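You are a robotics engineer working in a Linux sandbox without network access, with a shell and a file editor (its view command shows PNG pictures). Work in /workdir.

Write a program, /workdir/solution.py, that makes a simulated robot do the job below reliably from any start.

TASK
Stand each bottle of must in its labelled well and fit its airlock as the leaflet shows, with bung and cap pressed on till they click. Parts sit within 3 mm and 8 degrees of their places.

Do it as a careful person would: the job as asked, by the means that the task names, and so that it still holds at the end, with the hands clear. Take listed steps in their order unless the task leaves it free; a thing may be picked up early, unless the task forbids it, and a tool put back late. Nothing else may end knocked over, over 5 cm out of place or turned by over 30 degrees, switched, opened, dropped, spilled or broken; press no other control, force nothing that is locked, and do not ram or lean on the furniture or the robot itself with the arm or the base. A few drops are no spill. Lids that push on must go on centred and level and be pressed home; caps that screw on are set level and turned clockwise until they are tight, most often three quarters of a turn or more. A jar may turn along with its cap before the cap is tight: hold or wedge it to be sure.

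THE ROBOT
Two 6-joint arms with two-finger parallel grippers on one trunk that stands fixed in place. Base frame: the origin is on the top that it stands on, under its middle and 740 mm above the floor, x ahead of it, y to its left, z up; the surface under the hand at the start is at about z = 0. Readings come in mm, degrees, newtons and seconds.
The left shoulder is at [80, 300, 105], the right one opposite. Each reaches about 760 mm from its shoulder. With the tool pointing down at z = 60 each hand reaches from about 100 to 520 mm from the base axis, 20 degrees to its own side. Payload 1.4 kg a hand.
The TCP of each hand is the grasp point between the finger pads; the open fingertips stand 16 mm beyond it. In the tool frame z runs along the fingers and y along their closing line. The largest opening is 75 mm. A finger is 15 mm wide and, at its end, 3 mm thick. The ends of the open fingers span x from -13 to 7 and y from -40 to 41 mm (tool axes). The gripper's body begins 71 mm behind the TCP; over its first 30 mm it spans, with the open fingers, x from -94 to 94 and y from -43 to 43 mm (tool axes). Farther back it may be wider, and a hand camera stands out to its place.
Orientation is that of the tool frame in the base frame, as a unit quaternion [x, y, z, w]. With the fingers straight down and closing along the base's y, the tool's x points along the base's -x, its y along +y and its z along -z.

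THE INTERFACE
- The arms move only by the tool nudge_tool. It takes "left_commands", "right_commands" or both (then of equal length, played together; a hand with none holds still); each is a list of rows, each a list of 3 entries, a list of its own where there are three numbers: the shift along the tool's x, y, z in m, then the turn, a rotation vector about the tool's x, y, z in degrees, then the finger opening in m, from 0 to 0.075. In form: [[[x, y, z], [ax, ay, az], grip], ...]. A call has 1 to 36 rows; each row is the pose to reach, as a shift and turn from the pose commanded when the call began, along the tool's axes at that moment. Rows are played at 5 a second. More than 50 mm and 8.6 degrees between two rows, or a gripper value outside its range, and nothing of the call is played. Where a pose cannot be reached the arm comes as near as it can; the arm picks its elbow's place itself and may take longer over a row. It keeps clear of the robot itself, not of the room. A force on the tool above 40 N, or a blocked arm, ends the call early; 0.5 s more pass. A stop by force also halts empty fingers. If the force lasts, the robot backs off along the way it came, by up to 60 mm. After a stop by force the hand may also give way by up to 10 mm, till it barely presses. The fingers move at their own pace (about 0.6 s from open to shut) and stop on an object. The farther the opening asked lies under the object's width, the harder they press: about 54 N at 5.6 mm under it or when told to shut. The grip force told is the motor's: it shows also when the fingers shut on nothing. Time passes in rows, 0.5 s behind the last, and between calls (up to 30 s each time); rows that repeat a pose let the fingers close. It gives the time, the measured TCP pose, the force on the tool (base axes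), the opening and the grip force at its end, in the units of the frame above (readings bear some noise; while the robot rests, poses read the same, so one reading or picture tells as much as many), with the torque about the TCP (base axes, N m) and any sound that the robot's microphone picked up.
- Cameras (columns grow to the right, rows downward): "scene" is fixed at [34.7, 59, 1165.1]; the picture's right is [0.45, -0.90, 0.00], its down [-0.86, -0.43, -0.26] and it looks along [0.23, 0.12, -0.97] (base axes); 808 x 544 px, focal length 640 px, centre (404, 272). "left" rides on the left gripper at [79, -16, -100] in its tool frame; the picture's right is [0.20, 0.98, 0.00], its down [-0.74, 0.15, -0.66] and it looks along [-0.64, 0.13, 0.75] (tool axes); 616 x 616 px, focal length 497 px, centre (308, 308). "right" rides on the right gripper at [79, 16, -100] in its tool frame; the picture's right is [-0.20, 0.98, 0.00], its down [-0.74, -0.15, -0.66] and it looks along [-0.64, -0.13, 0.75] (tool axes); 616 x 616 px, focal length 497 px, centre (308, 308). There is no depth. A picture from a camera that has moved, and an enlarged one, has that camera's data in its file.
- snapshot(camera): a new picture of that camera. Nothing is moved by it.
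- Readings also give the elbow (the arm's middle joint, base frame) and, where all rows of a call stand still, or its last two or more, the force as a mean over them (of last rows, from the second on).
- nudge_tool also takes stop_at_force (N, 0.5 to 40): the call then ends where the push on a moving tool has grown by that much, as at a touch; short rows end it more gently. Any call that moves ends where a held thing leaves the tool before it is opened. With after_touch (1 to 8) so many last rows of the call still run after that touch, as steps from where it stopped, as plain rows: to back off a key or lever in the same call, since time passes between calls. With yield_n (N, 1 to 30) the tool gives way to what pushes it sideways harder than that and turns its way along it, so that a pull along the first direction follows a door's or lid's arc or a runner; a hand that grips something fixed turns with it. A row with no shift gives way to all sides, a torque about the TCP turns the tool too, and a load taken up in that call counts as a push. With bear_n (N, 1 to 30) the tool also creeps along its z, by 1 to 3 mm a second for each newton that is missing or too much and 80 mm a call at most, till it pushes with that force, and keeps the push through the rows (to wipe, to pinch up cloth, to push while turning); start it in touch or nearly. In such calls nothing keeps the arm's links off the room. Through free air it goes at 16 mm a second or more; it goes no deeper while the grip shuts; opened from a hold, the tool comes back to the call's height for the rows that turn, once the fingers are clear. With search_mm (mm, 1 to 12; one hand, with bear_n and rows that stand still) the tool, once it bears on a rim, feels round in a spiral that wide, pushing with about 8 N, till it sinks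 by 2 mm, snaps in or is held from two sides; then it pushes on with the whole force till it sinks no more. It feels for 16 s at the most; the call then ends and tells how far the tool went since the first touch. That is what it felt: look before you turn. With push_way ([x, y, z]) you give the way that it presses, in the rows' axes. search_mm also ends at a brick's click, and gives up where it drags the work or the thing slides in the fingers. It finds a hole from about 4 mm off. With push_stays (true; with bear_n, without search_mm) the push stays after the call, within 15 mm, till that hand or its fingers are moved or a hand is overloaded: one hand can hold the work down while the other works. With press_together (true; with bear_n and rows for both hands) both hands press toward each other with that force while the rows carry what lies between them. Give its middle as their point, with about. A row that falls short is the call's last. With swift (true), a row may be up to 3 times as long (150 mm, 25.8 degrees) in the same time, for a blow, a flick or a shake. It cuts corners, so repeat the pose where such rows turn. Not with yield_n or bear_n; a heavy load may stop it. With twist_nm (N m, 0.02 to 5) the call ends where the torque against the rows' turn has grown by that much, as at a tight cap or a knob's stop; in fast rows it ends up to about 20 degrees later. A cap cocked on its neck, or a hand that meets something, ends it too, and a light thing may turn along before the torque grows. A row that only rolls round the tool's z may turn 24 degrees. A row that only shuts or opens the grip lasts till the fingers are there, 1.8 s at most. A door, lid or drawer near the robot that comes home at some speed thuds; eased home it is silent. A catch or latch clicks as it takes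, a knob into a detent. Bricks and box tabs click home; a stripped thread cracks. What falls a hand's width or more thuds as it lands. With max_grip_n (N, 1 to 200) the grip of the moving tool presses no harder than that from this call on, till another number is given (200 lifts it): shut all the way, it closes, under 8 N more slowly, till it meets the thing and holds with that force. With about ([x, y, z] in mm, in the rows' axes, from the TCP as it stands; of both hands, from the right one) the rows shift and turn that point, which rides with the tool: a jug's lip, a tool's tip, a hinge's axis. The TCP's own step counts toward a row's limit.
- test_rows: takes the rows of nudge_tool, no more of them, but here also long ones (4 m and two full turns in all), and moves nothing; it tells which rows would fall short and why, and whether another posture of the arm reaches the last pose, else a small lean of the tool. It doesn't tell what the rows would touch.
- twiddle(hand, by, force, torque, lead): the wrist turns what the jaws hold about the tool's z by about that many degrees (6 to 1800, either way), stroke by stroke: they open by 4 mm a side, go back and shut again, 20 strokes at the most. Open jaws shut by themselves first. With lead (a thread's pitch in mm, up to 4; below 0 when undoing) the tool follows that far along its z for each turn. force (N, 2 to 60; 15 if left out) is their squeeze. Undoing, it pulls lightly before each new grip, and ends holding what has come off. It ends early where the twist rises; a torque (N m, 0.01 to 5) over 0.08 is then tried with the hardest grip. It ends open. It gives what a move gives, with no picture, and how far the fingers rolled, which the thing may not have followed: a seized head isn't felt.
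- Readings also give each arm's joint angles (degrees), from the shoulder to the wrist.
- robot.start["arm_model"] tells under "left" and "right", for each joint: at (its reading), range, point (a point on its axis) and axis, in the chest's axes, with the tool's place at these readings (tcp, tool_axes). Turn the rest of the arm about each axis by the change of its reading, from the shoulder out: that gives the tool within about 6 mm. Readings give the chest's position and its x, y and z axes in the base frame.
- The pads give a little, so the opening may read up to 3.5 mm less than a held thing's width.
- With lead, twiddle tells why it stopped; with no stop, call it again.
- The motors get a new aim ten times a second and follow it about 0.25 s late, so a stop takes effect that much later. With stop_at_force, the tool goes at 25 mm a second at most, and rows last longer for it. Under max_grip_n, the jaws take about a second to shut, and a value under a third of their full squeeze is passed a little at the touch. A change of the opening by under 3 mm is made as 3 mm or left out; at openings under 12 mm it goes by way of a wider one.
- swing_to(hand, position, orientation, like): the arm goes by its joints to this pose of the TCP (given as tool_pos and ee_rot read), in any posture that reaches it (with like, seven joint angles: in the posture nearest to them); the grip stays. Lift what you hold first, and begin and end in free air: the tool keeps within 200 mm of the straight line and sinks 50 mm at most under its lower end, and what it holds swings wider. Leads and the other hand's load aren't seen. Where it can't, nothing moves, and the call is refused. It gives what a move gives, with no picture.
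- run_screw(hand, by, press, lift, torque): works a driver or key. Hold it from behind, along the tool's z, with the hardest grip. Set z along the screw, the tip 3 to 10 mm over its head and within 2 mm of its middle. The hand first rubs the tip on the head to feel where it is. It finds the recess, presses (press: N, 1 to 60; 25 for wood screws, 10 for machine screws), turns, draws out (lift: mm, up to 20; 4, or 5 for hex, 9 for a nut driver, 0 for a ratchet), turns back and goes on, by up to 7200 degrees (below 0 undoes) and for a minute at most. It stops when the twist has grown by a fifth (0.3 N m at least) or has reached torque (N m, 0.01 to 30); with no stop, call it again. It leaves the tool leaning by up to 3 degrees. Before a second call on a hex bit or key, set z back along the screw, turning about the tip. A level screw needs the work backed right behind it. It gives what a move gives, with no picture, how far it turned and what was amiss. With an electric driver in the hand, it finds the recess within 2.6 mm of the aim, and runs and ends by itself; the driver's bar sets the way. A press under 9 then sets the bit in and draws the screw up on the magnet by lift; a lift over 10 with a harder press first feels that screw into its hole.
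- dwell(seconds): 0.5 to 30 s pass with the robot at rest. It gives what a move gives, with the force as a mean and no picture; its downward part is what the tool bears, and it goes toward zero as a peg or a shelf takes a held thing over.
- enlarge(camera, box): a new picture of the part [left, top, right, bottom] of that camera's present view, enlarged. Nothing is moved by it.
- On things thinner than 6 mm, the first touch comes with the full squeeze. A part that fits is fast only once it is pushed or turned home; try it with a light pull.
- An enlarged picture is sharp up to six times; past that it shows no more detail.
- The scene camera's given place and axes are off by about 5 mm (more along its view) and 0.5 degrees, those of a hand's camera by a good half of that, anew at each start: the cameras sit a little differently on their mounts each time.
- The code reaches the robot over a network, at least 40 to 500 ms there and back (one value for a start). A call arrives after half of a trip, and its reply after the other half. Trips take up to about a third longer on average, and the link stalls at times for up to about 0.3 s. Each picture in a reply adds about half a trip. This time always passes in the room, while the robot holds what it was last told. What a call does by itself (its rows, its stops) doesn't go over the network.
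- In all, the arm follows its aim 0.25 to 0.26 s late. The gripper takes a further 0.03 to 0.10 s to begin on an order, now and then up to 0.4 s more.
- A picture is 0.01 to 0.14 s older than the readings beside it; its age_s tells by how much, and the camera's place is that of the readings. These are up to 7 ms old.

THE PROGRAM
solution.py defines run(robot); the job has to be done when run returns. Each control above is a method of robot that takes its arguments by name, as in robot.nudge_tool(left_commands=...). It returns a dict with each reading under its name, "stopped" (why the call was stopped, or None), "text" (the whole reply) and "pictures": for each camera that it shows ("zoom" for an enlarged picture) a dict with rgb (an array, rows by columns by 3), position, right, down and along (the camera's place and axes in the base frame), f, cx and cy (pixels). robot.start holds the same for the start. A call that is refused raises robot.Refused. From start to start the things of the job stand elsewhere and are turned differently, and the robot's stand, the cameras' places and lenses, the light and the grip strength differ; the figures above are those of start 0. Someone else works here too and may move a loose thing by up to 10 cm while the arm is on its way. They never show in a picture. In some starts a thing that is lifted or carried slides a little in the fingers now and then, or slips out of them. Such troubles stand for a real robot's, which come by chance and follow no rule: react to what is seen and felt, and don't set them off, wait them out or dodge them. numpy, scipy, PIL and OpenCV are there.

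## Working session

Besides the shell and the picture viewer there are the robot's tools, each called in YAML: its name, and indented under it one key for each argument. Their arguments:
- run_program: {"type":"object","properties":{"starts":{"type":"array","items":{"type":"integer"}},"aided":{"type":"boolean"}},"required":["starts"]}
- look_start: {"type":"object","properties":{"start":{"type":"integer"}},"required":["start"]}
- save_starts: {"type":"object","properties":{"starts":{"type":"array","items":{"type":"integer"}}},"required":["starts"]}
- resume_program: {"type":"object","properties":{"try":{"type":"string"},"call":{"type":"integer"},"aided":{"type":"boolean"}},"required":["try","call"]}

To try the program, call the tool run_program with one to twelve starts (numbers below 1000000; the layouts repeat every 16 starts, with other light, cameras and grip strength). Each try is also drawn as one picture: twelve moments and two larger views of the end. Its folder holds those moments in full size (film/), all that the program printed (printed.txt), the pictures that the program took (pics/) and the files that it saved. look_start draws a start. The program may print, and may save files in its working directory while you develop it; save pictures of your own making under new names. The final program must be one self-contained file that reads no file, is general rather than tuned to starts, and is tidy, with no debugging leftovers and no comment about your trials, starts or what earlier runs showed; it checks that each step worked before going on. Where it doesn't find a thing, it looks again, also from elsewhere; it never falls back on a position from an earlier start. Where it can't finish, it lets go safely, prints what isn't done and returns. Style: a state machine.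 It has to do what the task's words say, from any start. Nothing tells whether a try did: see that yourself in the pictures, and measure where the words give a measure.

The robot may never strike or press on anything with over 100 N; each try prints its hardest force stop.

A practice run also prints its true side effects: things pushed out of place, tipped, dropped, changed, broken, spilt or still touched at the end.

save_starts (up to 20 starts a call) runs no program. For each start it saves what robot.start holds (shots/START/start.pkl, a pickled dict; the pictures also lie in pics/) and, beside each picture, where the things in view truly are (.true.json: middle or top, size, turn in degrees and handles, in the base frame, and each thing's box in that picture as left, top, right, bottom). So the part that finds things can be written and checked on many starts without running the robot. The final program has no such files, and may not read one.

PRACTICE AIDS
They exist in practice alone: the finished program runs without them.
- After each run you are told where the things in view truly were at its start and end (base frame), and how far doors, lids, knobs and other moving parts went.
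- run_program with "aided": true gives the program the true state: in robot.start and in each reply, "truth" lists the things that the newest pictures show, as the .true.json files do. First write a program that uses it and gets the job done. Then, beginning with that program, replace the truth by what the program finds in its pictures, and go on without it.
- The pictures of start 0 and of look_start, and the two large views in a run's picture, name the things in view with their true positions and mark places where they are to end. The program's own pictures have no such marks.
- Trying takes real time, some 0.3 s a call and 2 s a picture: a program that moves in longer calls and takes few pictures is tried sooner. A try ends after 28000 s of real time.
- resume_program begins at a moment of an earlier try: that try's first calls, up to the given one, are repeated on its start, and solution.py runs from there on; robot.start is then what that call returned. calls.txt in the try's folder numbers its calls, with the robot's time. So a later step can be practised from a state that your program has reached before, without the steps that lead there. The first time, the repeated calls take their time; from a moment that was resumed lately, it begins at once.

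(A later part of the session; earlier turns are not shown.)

```bash
cd /workdir && cat src/90_job.py dev/trace.py dev/devlog.py
```

```text
# ---------------------------------------------------------------------------------------------
# The job, as a state machine: each state does one step, checks it and returns the next state
# ---------------------------------------------------------------------------------------------

class Job:
    PATIENCE = 10

    def __init__(self, robot):
        self.link = Link(robot)
        self.hands = {side: Hand(self.link, side) for side in SIDE}
        self.world = World()
        self.planner = Planner(self.world, self.hands)
        self.parkings = {side: parking_places(side, camera_pose(robot.start["pictures"]["scene"]).pos) for side in SIDE}
        self.hand = self.hands["left"]
        self.move = self.site = None
        self.setbacks = self.searches = self.attempts = self.clicks = 0
        self.flaws = []

    def run(self):
        state = self.prepare
        while state is not None:
            try:
                state = state()
            except Setback as setback:
                print(f"Setback in {state.__name__}: {setback}")
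                self.setbacks += 1
                state = self.remedy(state)

    def remedy(self, state):
        """The state that follows a setback in a state."""
        if state == self.finish or self.setbacks > 2 * self.PATIENCE:
            return self.report
        if state == self.press:
            return self.release
        if state in (self.carry, self.insert, self.centre, self.lay_down) and self.hand.holds():
            return self.lift_clear
        return self.back_off

    @property
    def step(self):
        return min(self.world.built.values())

    @property
    def room(self):
        return self.planner.room(self.hand.side)

    def review(self):
        view = overhead_view(self.link, [hand.arm for hand in self.hands.values()])
        self.world.review(view)
        if self.world.holder is not None and not self.world.wells:
            self.note_labels(view, self.world.holder.pose, 3)

    def note_labels(self, view, holder, least):
        view.hide([cloud for thing in self.world.others if thing.name in PIECES for cloud in thing.hulls()], 6)
        wells = read_labels(view, holder)
        if len(wells) >= least:
            spare = iter(well for well in WELLS if well not in wells.values())
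            self.world.wells = {flavour: wells[flavour] if flavour in wells else next(spare) for flavour in FLAVOURS}

    def park(self, hand, joints=None):
        hand.travel(self.planner.room(hand.side), hand.parking if joints is None else joints)

    def use(self, side):
        """Makes way for a hand."""
        self.park(self.hands[OTHER[side]])
        self.hand = self.hands[side]

    def open_parking(self, side):
        """The parking place that leaves most of what is of interest in the scene camera's sight."""
        joints, hidden = self.parkings[side]
        return joints[(hidden @ self.world.interest + 0.002 * abs(joints - REST).sum(1)).argmin()]

    def look_from(self, points, rises, facing=None, lowest=0.0, rank=0):
        """A hand's view of points of the map, placed on the map; None if no hand can see them."""
        options = [(rating, side, q) for side, hand in self.hands.items() for rating, q in
                   viewpoints(self.planner.free_room(side), hand.camera, points + hand.offset, rises, facing, lowest)[:12]]
        options = sorted((option for option in options if option[0] > 0.1), key=lambda option: -option[0])
        if not options:
            return None
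        _, side, q = options[3 * rank % len(options)]
        self.use(side)
        self.hand.arm.grip = WIDE_OPEN
        self.hand.travel(self.room, q)
        view = self.hand.camera.look()
        view.eye = view.eye.shifted(-self.hand.offset)
        return view

    # -- Getting to know the table

    def prepare(self):
        """Raises the hands off the table and checks their cameras."""
        for side, hand in self.hands.items():
            hand.parking = self.open_parking(side)
        self.review()
        for side, hand in self.hands.items():
            view = hand.camera.look()
            view.hide([cloud for thing in self.world.things() for cloud in thing.hulls()], 10)
            hand.camera.tint = view.table_colour()
            start, pitch = hand.arm.pose, links(side, hand.arm.joints)[2][1][:, 1]
            raised = start.turned(turn(-45 * pitch), start.pos).shifted(150 * UP)
            hand.arm.play([start.shifted(20 * UP)] + [raised] * 4)
            calibrated = hand.camera.calibrate()
            self.park(hand)
            if not calibrated and not hand.camera.calibrate():
                print(f"The {side} camera is taken to sit as told.")
        return self.survey

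    def survey(self):
        """Maps the table from above, with the arms moved aside in turn until everything has shown."""
        self.world.look_anew()
        for count in range(4):
            for side, hand in self.hands.items():
                self.park(hand, self.open_parking(side))
            self.review()
            doubtful = any(thing.quality < 0.5 for thing in self.world.others if thing.name in STEPS)
            if not self.world.missing() and (count or not doubtful):
                break
        return self.choose

    def search(self):
        """Looks over the table with the hands' cameras, first where the scene camera sees least."""
        self.world.interest = self.world.interest ** 0.2
        near = norm(CELLS[:, None] - CELLS) < 110
        for _ in range(16):
            patch = near[(near @ self.world.interest).argmax()]
            view = self.look_from(CELLS[patch] + 20 * UP, (45, 90), lowest=210.0)
            self.world.interest[patch] *= 0.1
            if view is not None:
                self.world.supplement(view)
            if not self.lacking():
                break
        return self.choose

    def read_wells(self):
        """Reads the holder's labels, which are on one of its long sides."""
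        holder = self.world.holder.pose
        nearer = np.sign(holder.local(np.zeros(3))[1])
        for rank, side in itertools.product(range(4), (nearer, -nearer)):
            dots = holder.apply(np.vstack([label(well, side)[0][::4] for well in WELLS]))
            facing = side * holder.rot[:, 1]
            view = self.look_from(dots + 12 * facing, (28, 72), facing, rank=rank)
            if view is None:
                continue
            result = locate(view, HOLDER, holder, 28, 3)
            if result.support > 0.6:
                self.note_labels(view, result.pose, 2)
            if self.world.wells:
                self.park(self.hand)
                return self.choose
        raise Setback("the labels cannot be read")

    def lacking(self):
        """Whether the holder or a piece that this step needs is not on the map."""
        needed = {"holder"} | {self.world.name(flavour, self.step) for flavour in FLAVOURS}
        return bool(needed.intersection(self.world.missing()))

    def choose(self):
        if self.step == len(STEPS) or self.setbacks > self.PATIENCE:
            return self.finish
        self.review()
        if self.lacking() and self.searches < 2:
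            self.searches += 1
            return self.survey if self.searches == 1 else self.search
        if self.world.holder is not None and not self.world.wells:
            return self.read_wells
        waiting = [flavour for flavour in FLAVOURS if self.world.built[flavour] == self.step]
        self.move = self.planner.choose(waiting, self.step) if self.world.wells else None
        if self.move is None:
            self.searches = 0
            self.setbacks += 3
            return self.survey
        self.attempts = 0
        return self.fetch

    # -- Moving one piece

    def fetch(self):
        """Takes the chosen thing and lifts it."""
        thing, stance = self.move.thing, self.move.pick
        self.use(stance.hand)
        hand = self.hand
        self.planner.tried.append(stance)
        hand.arm.grip = PIECES[thing.name].opening
        hand.travel(self.room, hand.arm.solve(backed(stance.tool, STAND_OFF)))
        try:
            pose = hand.find(thing)
        except Setback:
            self.world.lose(thing)
            raise
        if hand.sightings == 1 and not self.hands[OTHER[hand.side]].sightings:
            self.hands[OTHER[hand.side]].offset = hand.offset
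        hand.shut(thing.name, hand.straddle(thing.name, thing.shape, pose, stance.tilt))
        self.world.others.remove(thing)
        hand.lift()
        self.planner.tried.pop()
        return self.carry if self.move.flavour else self.lay_down

    def carry(self):
        """Carries the load to just above its seat and finds what it is to sit on."""
        hand, flavour, step = self.hand, self.move.flavour, self.step
        seat, below = self.world.seat(flavour, step), self.world.support(flavour, step)
        stance = self.planner.seatings(flavour, step).get((hand.side, self.move.put.tilt), self.move.put)
        above = seat.shifted(hand.offset + (hand.piece.clear + LEEWAY) * UP)
        self.use(hand.side)
        hand.travel(self.room, hand.arm.solve(hand.reachable(carried_to(stance.tool, hand.load.pose, above), above.pos)))
        standing = self.world.standing_on(flavour, step)
        lookouts = self.planner.lookouts(stance, flavour) if below is self.world.holder else []
        if lookouts:
            watcher = self.hands[OTHER[hand.side]]
            watcher.travel(self.planner.room(watcher.side), lookouts[3 * self.attempts % len(lookouts)][1])
            self.site = WatchedSite(hand, below, seat, standing, watcher)
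        else:
            self.site = Site(hand, below, seat, standing)
        hand.measure(self.site, 26.0)
        if not lookouts:
            hand.compare(seat, self.site.over(0), 0.0)
        self.clicks = self.link.clicks
        return self.insert

    def insert(self):
        self.hand.insert(self.site)
        return self.seating(self.hand.piece)

    def seating(self, piece):
        return self.press if piece.clicks else self.centre if piece.play else self.release

    def centre(self):
        self.hand.centre(self.site)
        return self.release

    def press(self):
        self.hand.press(self.site, self.clicks)
        return self.release

    def release(self):
        if not self.hand.piece.play and not self.hand.piece.clicks:
            self.hand.push(self.site, 1.0)
        self.hand.let_go()
        self.hand.withdraw(RETREAT)
        return self.verify

    def verify(self):
        """Checks that the piece sits well and has clicked if it should; if not, takes hold of it again."""
        hand, name, flavour = self.hand, self.move.thing.name, self.move.flavour
        piece = PIECES[name]
        pose, well_seated = hand.inspect(name, self.site)
        done = self.link.clicks > self.clicks if piece.clicks else well_seated
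        self.attempts += 1
        if not done and self.attempts < 4:
            hand.shut(name, hand.straddle(name, piece.shown, pose, self.move.put.tilt))
            hand.arm.carry(piece.weight)
            if hand.measure(self.site, inserted=True)[2] > 5:
                return self.lift_clear
            hand.aim_at_seat(self.site)
            return self.press if piece.clicks else self.centre if piece.play else self.insert
        if not done:
            self.flaws.append(f"the {STEPS[self.step]} of the {flavour} must is not quite home")
        self.world.built[flavour] += 1
        self.setbacks = self.searches = 0
        self.use(hand.side)
        return self.choose

    def lay_down(self):
        """Puts the load on a free spot of the table, from where it can be taken in a better way."""
        hand, goal = self.hand, self.move.goal
        name = hand.load.name
        tool = carried_to(self.move.put.tool, hand.load.pose, goal.shifted(hand.offset + 45 * UP))
        hand.travel(self.room, hand.arm.solve(hand.reachable(tool, tool.pos)))
        pose = hand.set_down(goal)
        hand.let_go()
        self.world.others.append(Thing(name, goal.shifted((pose.pos - hand.offset - goal.pos) * [1, 1, 0]), 0.6))
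        hand.withdraw(STAND_OFF)
        self.setbacks += 1
        return self.choose

    # -- Setbacks and the end

    def lift_clear(self):
        """Raises the load off its seat; then tries again or lays it down."""
        hand = self.hand
        hand.arm.carry(hand.piece.weight)
        hand.rise((hand.piece.clear + 15) * hand.plumb * (hand.arm.pose.pos[2] < 260))
        self.use(hand.side)
        self.review()
        self.attempts += 1
        if self.move.flavour and self.attempts < 4 and self.setbacks <= self.PATIENCE:
            return self.carry
        self.planner.tried.append(self.move.put)
        self.move = self.planner.laying(self.move.thing, (hand.side, self.move.put.tilt)) or self.move
        return self.carry if self.move.flavour else self.lay_down

    def back_off(self):
        """Frees the hand and takes it out of the way."""
        hand = self.hand
        if hand.holds() and self.move.thing not in self.world.others and self.setbacks < 2 * self.PATIENCE:
            return self.lift_clear
        hand.let_go()
        if self.room.gap(hand.arm.joints, hand.balls()) < 10:
            hand.withdraw(RETREAT)
        self.park(hand)
        return self.choose

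    def finish(self):
        for hand in (self.hand, self.hands[OTHER[self.hand.side]]):
            self.park(hand)
        return self.report

    def report(self):
        undone = [f"the {flavour} must lacks: {', '.join(('place in its well',) + STEPS[1:] if not built else STEPS[built:])}"
                  for flavour, built in self.world.built.items() if built < len(STEPS)]
        print("Not done: " + "; ".join(undone + self.flaws) if undone or self.flaws else "All three airlocks are fitted.")


def run(robot):
    Job(robot).run()
# ---- development tracing ----
import os, functools
NM={'bottle holder':'holder','airlock holder':'rack','leaflet':'leaflet','rubber bung':'bung','airlock cup':'cup','airlock bell':'bell','airlock cap':'cap','plum must bottle':'plum','grape must bottle':'grape','quince must bottle':'quince'}
def print(*a): builtins.print(*a); say('PRINT',*a)
_last=[None,None]; _depth=[0]; JOB=[None]
def shape_name(s):
    for n in ('BOTTLE','BUNG','CUP','BELL','CAP','HOLDER'):
        if s is globals()[n]: return n
    return '~'+shape_name(s.solid)
def _drawn(f):
    def g(view,shape,pose,*a,**k):
        _depth[0]+=1
        try: r=f(view,shape,pose,*a,**k)
        finally: _depth[0]-=1
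        if _depth[0]==0:
            if _last[0] is not view.rgb: _last[:]=view.rgb,np.clip(view.rgb[...,::-1]*1.2,0,255).astype(np.uint8)
            im=_last[1]; px=traced(view,shape,r.pose,max(9/view.scale(r.pose.pos),.3))[1]
            for p in px[view.shows(px)]: cv2.circle(im,tuple(np.round(p*8).astype(int).tolist()),9,(0,255,0),-1,cv2.LINE_AA,3)
            o=im[::-1,::-1].copy(); cv2.putText(o,'s%.2f'%r.support,(5,50),0,.7,(0,255,255),2); os.makedirs('fit',exist_ok=True); cv2.imwrite('fit/%04d.jpg'%_N[0],o)
            c=shape.pivot
            say('    fit',shape_name(shape),'s%.2f v%.2f'%(r.support,r.sight),'at',r.pose.along(c).round(1),'lean',np.degrees(r.pose.axis[:2]).round(1),'moved %.1f %.1f'%(norm(r.pose.along(c)-pose.along(c)),angle_between(r.pose.axis,pose.axis)))
        return r
    return g
locate=_drawn(locate); track=_drawn(track)
def _after(cls,name,note):
    f=getattr(cls,name)
    @functools.wraps(f)
    def g(self,*a,**k):
        r=f(self,*a,**k); note(self,r,*a,**k); return r
    setattr(cls,name,g)
def _state(name):
    f=getattr(Job,name)
    @functools.wraps(f)
    def g(self):
        JOB[0]=self; say('STATE',name,'t=%.0f'%self.link.readings['time_s'])
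        if name=='choose': snap(self)
        return f(self)
    setattr(Job,name,g)
def snap(job):
    link=job.link; robot=link.robot; link.robot=None; rd=link.readings; link.readings=None; P=job.parkings; job.parkings=None
    try:
        os.makedirs('state',exist_ok=True)
        enc=lambda o:('P',o.pos,o.rot) if isinstance(o,Pose) else ('T',o.name,enc(o.pose),o.quality) if isinstance(o,Thing) else {k:enc(v) for k,v in o.items()} if isinstance(o,dict) else [enc(v) for v in o] if isinstance(o,(list,tuple)) else o
        H={s:[{k:v for k,v in vars(o).items() if k not in('link','arm','camera')} for o in (h,h.arm,h.camera)] for s,h in job.hands.items()}
        pickle.dump(enc([H,vars(job.world),job.hand.side]),open('state/%04d.pkl'%_N[0],'wb'))
    finally: link.robot=robot; link.readings=rd; job.parkings=P
def restore(job,path):
    dec=lambda o:Pose(*o[1:]) if isinstance(o,tuple) and o[0]=='P' else Thing(o[1],dec(o[2]),o[3]) if isinstance(o,tuple) else {k:dec(v) for k,v in o.items()} if isinstance(o,dict) else [dec(v) for v in o] if isinstance(o,list) else o
    H,W,side=dec(pickle.load(open(path,'rb')))
    for s,h in job.hands.items():
        for o,d in zip((h,h.arm,h.camera),H[s]): vars(o).update(d)
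    vars(job.world).update(W); job.hand=job.hands[side]
for _n in ('prepare','survey','search','read_wells','choose','fetch','carry','insert','centre','press','release','verify','lay_down','lift_clear','back_off','finish'):
    if hasattr(Job,_n): _state(_n)
def _map(W): return ' '.join('%s%s(%d,%d)%.2f'%(t.name,'~'*int(t.lying),*t.middle[:2],t.quality) for t in [W.holder]+W.others if t)
_prev=[[]]
def _reviewed(W,r,view):
    now=[t for t in [W.holder]+W.others if t]; old=_prev[0]
    new=[t for t in now if not any(n==t.name and norm(m-t.middle)<8 for n,m in old)]; gone=[(n,m) for n,m in old if not any(n==t.name and norm(m-t.middle)<8 for t in now)]
    say('  map +',' '.join('%s%s(%d,%d)%.2f'%(t.name,'~'*int(t.lying),*t.middle[:2],t.quality) for t in new),'-',' '.join('%s(%d,%d)'%(n,*m[:2]) for n,m in gone),'missing',W.missing())
    _prev[0]=[(t.name,t.middle) for t in now]
    im=view.rgb[...,::-1].astype(np.uint8).copy(); im[view.hidden>0]=im[view.hidden>0]//4*3
    for t in now:
        p=view.project(t.middle).astype(int)
        if abs(p).max()<5000: cv2.putText(im,'%s%.1f'%(t.name[:3],t.quality),(int(p[0]),int(p[1])),0,.8,(0,255,0),2)
    os.makedirs('map',exist_ok=True); cv2.imwrite('map/%04d.jpg'%_N[0],im,[1,70])
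_after(World,'review',_reviewed); _after(World,'supplement',_reviewed)
_after(Planner,'choose',lambda s,m,*a: say('  MOVE',None if m is None else '%s %s %s tilt %d cost %.1f+%.1f -> %s %s'%(m.thing.name,m.thing.middle.round(),m.pick.hand,m.pick.tilt,m.pick.cost,m.put.cost,m.flavour,m.goal.pos.round())))
_after(Hand,'measure',lambda s,r,*a,**k: say('  measure',r,'opening',s.arm.opening))
_after(Hand,'compare',lambda s,r,*a: say('  offset',s.offset,'slant',np.degrees(s.slant[:2]),'sag',s.arm.sag,'fric',s.arm.friction))
_after(Hand,'shut',lambda s,r,*a: say('  shut',s.arm.opening,s.arm.reading('grasp_force'),'lever',s.arm.lever))
_after(Hand,'push',lambda s,r,site,F: say('  push',F,s.arm.reading('contact_force'),s.arm.opening))
_after(Hand,'inspect',lambda s,r,name,site: say('  INSPECT',name,site.over(0).local(r[0].along(PIECES[name].shown.pivot))-PIECES[name].shown.pivot*UP,'ang %.1f'%angle_between(r[0].axis,site.pose.axis),r[1]))
_after(WatchedSite,'settled',lambda s,r,*a: say('  settled',r))
_after(Arm,'trim',lambda s,r,point,goal,*a: say('    trim',(s.pose.apply(point)-goal).round(1)))
_after(HandCamera,'calibrate',lambda s,r: say('  calib',r,s.mount.pos-s.told.pos,'tint',s.tint))
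_after(Job,'note_labels',lambda s,r,*a: say('  wells',s.world.wells))
_fo=flavour_of
def flavour_of(view,pose):
    yaw=np.array([heading(pose.pos-view.eye.pos)]); foot=pose.along(90)-90*UP
    say('  flavour',[round(float(agreement(view,KINDS[f].probes[:2],foot[None],yaw)[0][0]),2) for f in FLAVOURS]); return _fo(view,pose)
RESUME=None
def run(robot):
    job=Job(robot)
    try:
        if RESUME:
            restore(job,'/workdir/runs/'+RESUME+'.pkl'); job.prepare=job.choose
        job.run()
    except Exception:
        import traceback; say(traceback.format_exc()); raise
    finally: save_log(robot)
# ---- development logging ----
import sys, pickle, builtins, time as _time
sys.path.insert(0,'/workdir/dev')
np.set_printoptions(precision=2,suppress=True,linewidth=170)
_LOG=[]; _out=open('dev.txt','w'); _N=[0]
def say(*a): builtins.print('[%d]'%_N[0],*a,file=_out,flush=True)
_call=Link.call
def _logged(self,control,**k):
    _N[0]+=1
    try: r=_call(self,control,**k)
    except Exception as e: say('EXC',control,repr(e)); raise
    d=dict(r)
    if 'pictures' in d: d['pictures']={c:{**p,'rgb':cv2.imencode('.png',p['rgb'])[1] if KEEP_PICS else None} for c,p in d['pictures'].items()}
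    _LOG.append((_N[0],control,k,d))
    if 'left_tool_pos' in r:
        extra=[l for l in r['text'].split('\n') if not l.startswith(('left_','right_','chest','time_s','left joints','right joints','head pan'))]
        if extra or r['stopped']: say('   text:',r['stopped'],extra)
    return r
KEEP_PICS=False
Link.call=_logged
def save_log(robot):
    pickle.dump((robot.start,_LOG),open('log.pkl','wb'))
def truth(link,name=None):
    for n,c,k,r in _LOG[::-1]:
        if 'truth' in r: return [t for t in r['truth'] if name is None or name in t['name']]
    return [t for t in link.robot.start.get('truth',[]) if name is None or name in t['name']]
```

```bash
cd /workdir && cat src/60_cameras.py src/70_plan.py
```

```text
class Fingers:
    """The edges of both open fingers as the hand's camera sees them, in tool axes."""

    OUTER = np.array([[8.2, 1.7, 14.0], [8.8, 6.6, -15.2], [10.2, 21.2, -52.0]])
    INNER = np.array([[6.3, 0.0, 15.0], [-4.0, 0.0, 15.0], [-16.3, -0.2, 0.5], [-44.0, 1.5, -32.0]])
    radius, pivot = 50.0, 0.0

    def __init__(self, opening):
        self.opening = opening

    def both(self, points):
        return [(points + [0, self.opening / 2, 0]) * [1, sign, 1] for sign in (1, -1)]

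    def outline(self, eye, step):
        """Tangents run so that the picture's normals point from the fingers into the open."""
        points, tangents = [], []
        for line, sense in ((self.OUTER[:2], 1), (self.INNER, -1)):
            for corners, sign in zip(self.both(line), (sense, -sense)):
                for a, b in zip(corners, corners[1:]):
                    points.append(a + np.linspace(0.08, 0.85, 10)[:, None] * (b - a))
                    tangents.append(np.tile(sign * unit(b - a), (10, 1)))
        return np.vstack(points), np.vstack(tangents)

    def hulls(self):
        tip = np.vstack([self.OUTER[:2], self.INNER[:3], [[-29, 0, -15], [-29, 6.6, -15], [8.8, 0, -15]]])
        root = np.vstack([tip[[1, 5, 6, 7]], lattice((-70, 11), (0, 27), (-62, -72))])
        return self.both(tip) + self.both(root) + [lattice((-90, 8), (-75, 75), (-58, -90))]


class HandCamera:
    """A hand's camera. Its views are placed by the arm's readings, so what it measures relative to
    the tool is exact even where the readings are off."""

    def __init__(self, arm):
        picture = arm.link.picture(arm.hand)
        self.arm = arm
        self.told = self.mount = arm.pose.inverse() @ camera_pose(picture)
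        self.optics = picture["f"], (picture["cx"] - 0.5, picture["cy"] - 0.5), picture["rgb"].shape[1::-1]
        self.tint = None

    def lens(self, tool):
        return Lens(tool @ self.mount, *self.optics)

    def frame(self, points):
        """The square part of the picture that holds these points."""
        lens = self.lens(self.arm.pose)
        pixels = np.clip(lens.project(points), 0, lens.size)
        side = int(np.clip(np.ptp(pixels, axis=0).max(), lens.size[0] / 6 + 1, lens.size[0]))
        corner = np.clip((pixels.max(0) + pixels.min(0) - side) / 2, 0, lens.size - side).astype(int)
        return [*corner, *(corner + side)] if side < 0.9 * lens.size[0] else None

    def look(self, points=None):
        picture = self.arm.link.picture(self.arm.hand, None if points is None else self.frame(points))
        tool = camera_pose(picture) @ self.told.inverse()
        view = View(picture, tool @ self.mount)
        view.tool, view.tint = tool, self.tint
        view.doubt = np.array([10, 10, 8, 3, 3, 8])
        view.hide([tool.apply(cloud) for cloud in Fingers(self.arm.opening).hulls()], 0.7)
        return view

    def calibrate(self):
        """Finds how the camera sits on its mount from the outline of the open fingers."""
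        view = View(self.arm.link.picture(self.arm.hand), self.told)
        fingers = Fingers(self.arm.opening)
        points, _, normals = traced(view, fingers, Pose(np.zeros(3)), 1.0)
        shifts = lattice(np.arange(-9, 9.1, 1.5), np.arange(-9, 9.1, 1.0), np.arange(-9, 9.1, 1.5))
        pixels = view.project(points + shifts[:, None])
        light = cv2.GaussianBlur(np.log(view.rgb.mean(2) + 20), (0, 0), 2.0)
        contrast = (view.lookup(light, pixels + 3 * normals) - view.lookup(light, pixels - 3 * normals)).mean(1)
        guess = Pose(shifts[(contrast - 0.001 * norm(shifts) ** 2).argmax()])
        result = fit(view, fingers, guess, [3, 3, 3, 0.1, 0.1, 0.1], (1.5, 1.0, 0.7, 0.5))
        if result.support > 0.6:
            self.mount = result.pose.inverse() @ self.told
        return result.support > 0.6


# ---------------------------------------------------------------------------------------------
# Finding room for the arms
# ---------------------------------------------------------------------------------------------

REST = np.array([0.0, -30.0, 85.0, -10.0, 90.0, 0.0])
MAST = beads([0, 0, 20, 55], [-60, 0, 700, 40], 14)
TRANSIT_GAP = 28.0


def base_balls(hand):
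    return beads([*arm_root(hand)[:2], 25, 42], [*arm_root(hand), 48], 3)


def arm_balls(hand, q, every=1):
    """The balls of an arm and its open hand; every thins the hand's out."""
    return np.column_stack(body_balls(hand, q, hand_balls(hand, WIDE_OPEN)[::every]))


def balls_of(shape, pose):
    """A row of balls that covers a turned shape."""
    if shape is BOTTLE:
        balls = np.vstack([beads([0, 0, 22, 36], [0, 0, 80, 34], 3), [[0, 0, 128, 20]]])
    else:
        end = min(shape.top / 2, 0.8 * shape.radius)
        balls = beads([0, 0, end, 1.1 * shape.radius], [0, 0, shape.top - end, 1.1 * shape.radius], 3)
    return np.hstack([pose.apply(balls[:, :3]), balls[:, 3:]])


class Room:
    """The obstacles for one arm: things, the table, the walls, the mast and the other arm."""

    def __init__(self, hand, things, other_balls, sides, offset):
        """offset: how far the arm's readings lie off the map."""
        self.hand, self.sides, self.offset = hand, sides, offset
        self.balls = np.vstack([MAST, base_balls(OTHER[hand]), other_balls + [0, 0, 0, 4]])
        self.blocks = [thing for thing in things if isinstance(thing.shape, Block)]
        posts = [[0.0, 0.0, 50.0, 40.0]]
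        for thing in things:
            if thing.shape is RACK:
                posts += [[*thing.pose.apply([x, 0, 0])[:2], 13, 30] for x in (-70, 0, 70)]
            elif thing in self.blocks:
                continue
            elif thing.lying:
                posts += [[x, y, r, z + r] for x, y, z, r in balls_of(thing.shape, thing.pose)]
            elif thing.shape is BOTTLE:
                posts += [[*thing.middle[:2], r, thing.pose.pos[2] + top] for r, top in ((30, 102), (17, 142))]
            else:
                posts.append([*thing.middle[:2], thing.shape.radius, thing.pose.pos[2] + thing.shape.top])
        self.posts = np.array(posts, float)

    def distances(self, centres):
        """From each point to the nearest obstacle other than the table."""
        centres = centres - self.offset
        x, y, z = (centres[..., k, None].astype(np.float32) for k in range(3))
        px, py, radius, top = self.posts.T.astype(np.float32)
        out, up = np.hypot(x - px, y - py) - radius, z - top
        nearest = np.where(np.minimum(out, up) > 0, np.hypot(out, up), np.maximum(out, up)).min(-1)
        bx, by, bz, radius = self.balls.T.astype(np.float32)
        nearest = np.minimum(nearest, (np.sqrt((x - bx) ** 2 + (y - by) ** 2 + (z - bz) ** 2) - radius).min(-1))
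        for thing in self.blocks:
            local = thing.pose.local(centres)
            over = abs(local) - thing.shape.size * [0.5, 0.5, 1.0]
            distance = norm(np.maximum(over, 0)) + np.minimum(over.max(-1), 0)
            if thing.shape is EASEL:
                foot, top = easel_face([0], (0, 1))
                distance = np.maximum(distance, (local - foot) @ np.cross([1, 0, 0], unit(top - foot)))
            nearest = np.minimum(nearest, distance)
        return np.minimum(nearest, np.minimum(self.sides[1] - centres[..., 1], centres[..., 1] - self.sides[0]))

    def gap(self, q, tool_balls, low=False):
        """The least gap round an arm for joint angles (..., 6); low lets fingers and load near the table."""
        centres, radii = body_balls(self.hand, q, tool_balls)
        floor = centres[..., 2] - self.offset[2] - radii + 4
        if low:
            floor[..., :FINGER_BALLS] += 22 * (tool_balls[:FINGER_BALLS, 2] > -25)
            floor[..., HAND_BALLS:len(tool_balls)] = np.inf
        gaps = np.minimum(self.distances(centres) - radii, floor).min(-1)
        count, upper = len(tool_balls), slice(len(tool_balls), len(tool_balls) + 5)
        base = base_balls(self.hand)
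        own = np.concatenate([np.broadcast_to(base[:, :3], centres.shape[:-2] + (3, 3)), centres[..., upper, :]], -2)
        apart = norm(centres[..., :count, None, :] - own[..., None, :, :]) - radii[:count, None]
        return np.minimum(gaps, (apart - np.concatenate([base[:, 3], radii[upper]])).min((-1, -2)))

    def open_to(self, eyes, points):
        """Whether each of the points (n, 3) is in plain sight of each of the eyes (..., 3)."""
        shares = np.linspace(0.06, 0.9, 9)[:, None, None]
        return (self.distances(points + shares * (eyes[..., None, None, :] - points)) > 0).all(-2)


def wrist_offset(hand, q):
    """How far ahead of the arm's first axis its wrist lies; the arm is hard to steer near zero."""
    pivot, wrist = links(hand, q)[2]
    ahead = about(2, -SIDE[hand] * q[..., 0])[..., 0]
    return ((pivot + WRIST * wrist[..., 2] - arm_root(hand)) * ahead).sum(-1)


def usable(hand, q, room=3.0):
    return (joint_room(q) > room) & (np.nan_to_num(wrist_offset(hand, q)) > 48)


def between(start, goal, step=3.0):
    return np.linspace(start, goal, int(abs(goal - start).max() / step) + 2)


def route(room, start, goal, tool_balls, upright=None):
    """Joint corners from start to goal through free air (a lazily checked road map), or None.
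    upright: a direction in tool axes that has to keep pointing up."""
    hand, random = room.hand, np.random.default_rng(0)
    ends = [forward(hand, q) for q in (start, goal)]
    end_gaps = [room.gap(q, tool_balls) for q in (start, goal)]

    def free(q):
        pos, rot = links(hand, q)[3]
        wanted = np.min([np.minimum(gap - 3 + 0.2 * norm(pos - end.pos), TRANSIT_GAP)
                         for end, gap in zip(ends, end_gaps)], 0)
        fine = (room.gap(q, tool_balls) > wanted) & (wrist_offset(hand, q) > 40)
        return fine if upright is None else fine & ((rot @ upright)[:, 2] > np.cos(np.radians(14)))

    count = 500
    bearing, far = random.uniform(-110, 110, count), random.uniform(170, 520, count)
    spots = arm_root(hand) + (level(bearing) * far).T + UP * random.uniform(60, 330, (count, 1))
    if upright is None:
        turns = tool_rot(bearing + random.normal(0, 15, count), random.uniform(25, 90, count))
    else:
        turns = tool_rot(bearing + random.normal(0, 20, count), np.degrees(np.arctan2(-upright[0], -upright[2])))
    nodes = [inverse(hand, spots, turns)]
    for end in ends:
        inward = unit((arm_root(hand) - end.pos) * [1, 1, 0])
        moves = lattice((-40, 0, 40, 90), [0], (30, 60, 100, 150, 200))
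        nodes.insert(0, inverse(hand, end.pos + moves[:, :1] * inward + moves * UP, np.tile(end.rot, (len(moves), 1, 1))))
    nodes = np.vstack(nodes)
    nodes = nodes[usable(hand, nodes)]
    nodes = np.vstack([start, goal, nodes[free(nodes)][:160]])
    lengths = norm((nodes[:, None] - nodes) * [1.5, 1.2, 1, 0.6, 0.5, 0.3]) + 8
    checked = set()
    for _ in range(600):
        total, previous = dijkstra(lengths, indices=1, return_predecessors=True)
        if np.isinf(total[0]):
            return None
        path = [0]
        while path[-1] != 1:
            path.append(previous[path[-1]])
        for a, b in zip(path, path[1:]):
            if (a, b) not in checked and not free(between(nodes[a], nodes[b])).all():
                lengths[a, b] = lengths[b, a] = 0.0
                break
            checked.add((a, b))
        else:
            return nodes[path]
    return None


def timed(corners, speed):
    """Rows along the corners that ease in and out at each; speed is in degrees a row."""
    rows = []
    for start, goal in zip(corners, corners[1:]):
        count = int(1.3 * (abs(goal - start) * [1.2, 1.2, 1.2, 0.8, 0.7, 0.7]).max() / speed) + 2
        share = np.arange(1, count + 1) / count
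        rows += list(start + (share - 0.6 * np.sin(2 * np.pi * share) / (2 * np.pi))[:, None] * (goal - start))
    return np.array(rows)


def viewpoints(room, camera, points, rises, facing=None, lowest=0.0):
    """Joint angles from which a hand's camera sees most of the points, best first, each with its rating.
    rises: the range of the camera's elevation; facing: the normal of the face on which the points lie;
    lowest: the least height of the tool."""
    random, count = np.random.default_rng(1), 12000
    bearing = random.uniform(-180, 180, count) if facing is None else heading(facing) + random.uniform(-75, 75, count)
    rise = random.uniform(*rises, count)
    rot = tool_rot(bearing + 180, 90 - rise) @ about(2, random.uniform(-180, 180, count))
    away, far = -rot[:, :, 2], random.uniform(260, 450, count)
    rot = rot @ about(1, random.uniform(12, 28, count))
    eyes = points.mean(0) + far[:, None] * away
    tcp = eyes - rot @ camera.mount.pos
    q = inverse(room.hand, tcp, rot)
    fine = np.flatnonzero(usable(room.hand, q, 6.0) & (tcp[:, 2] > lowest))[:500]
    fine = fine[room.gap(q[fine], hand_balls(room.hand, WIDE_OPEN)) > 35]
    q, eyes, rot = q[fine], eyes[fine], rot[fine]
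    lens = camera.lens(Pose(np.zeros(3)))
    pixels = lens.project((points - eyes[:, None]) @ rot + camera.mount.pos)
    seen = lens.inside(pixels, 30) & (pixels[..., 1] < lens.project(FINGERTIP)[1] - 20) & room.open_to(eyes, points)
    squareness = 1.0 if facing is None else np.clip(away[fine] @ facing / 0.55, 0, 1)
    rating = seen.mean(1) * squareness - far[fine] / 4000 - (abs(q[:, 5]) + abs(q[:, 4] - 90)) / 2000
    return [(rating[k], q[k]) for k in np.argsort(-rating)]
```

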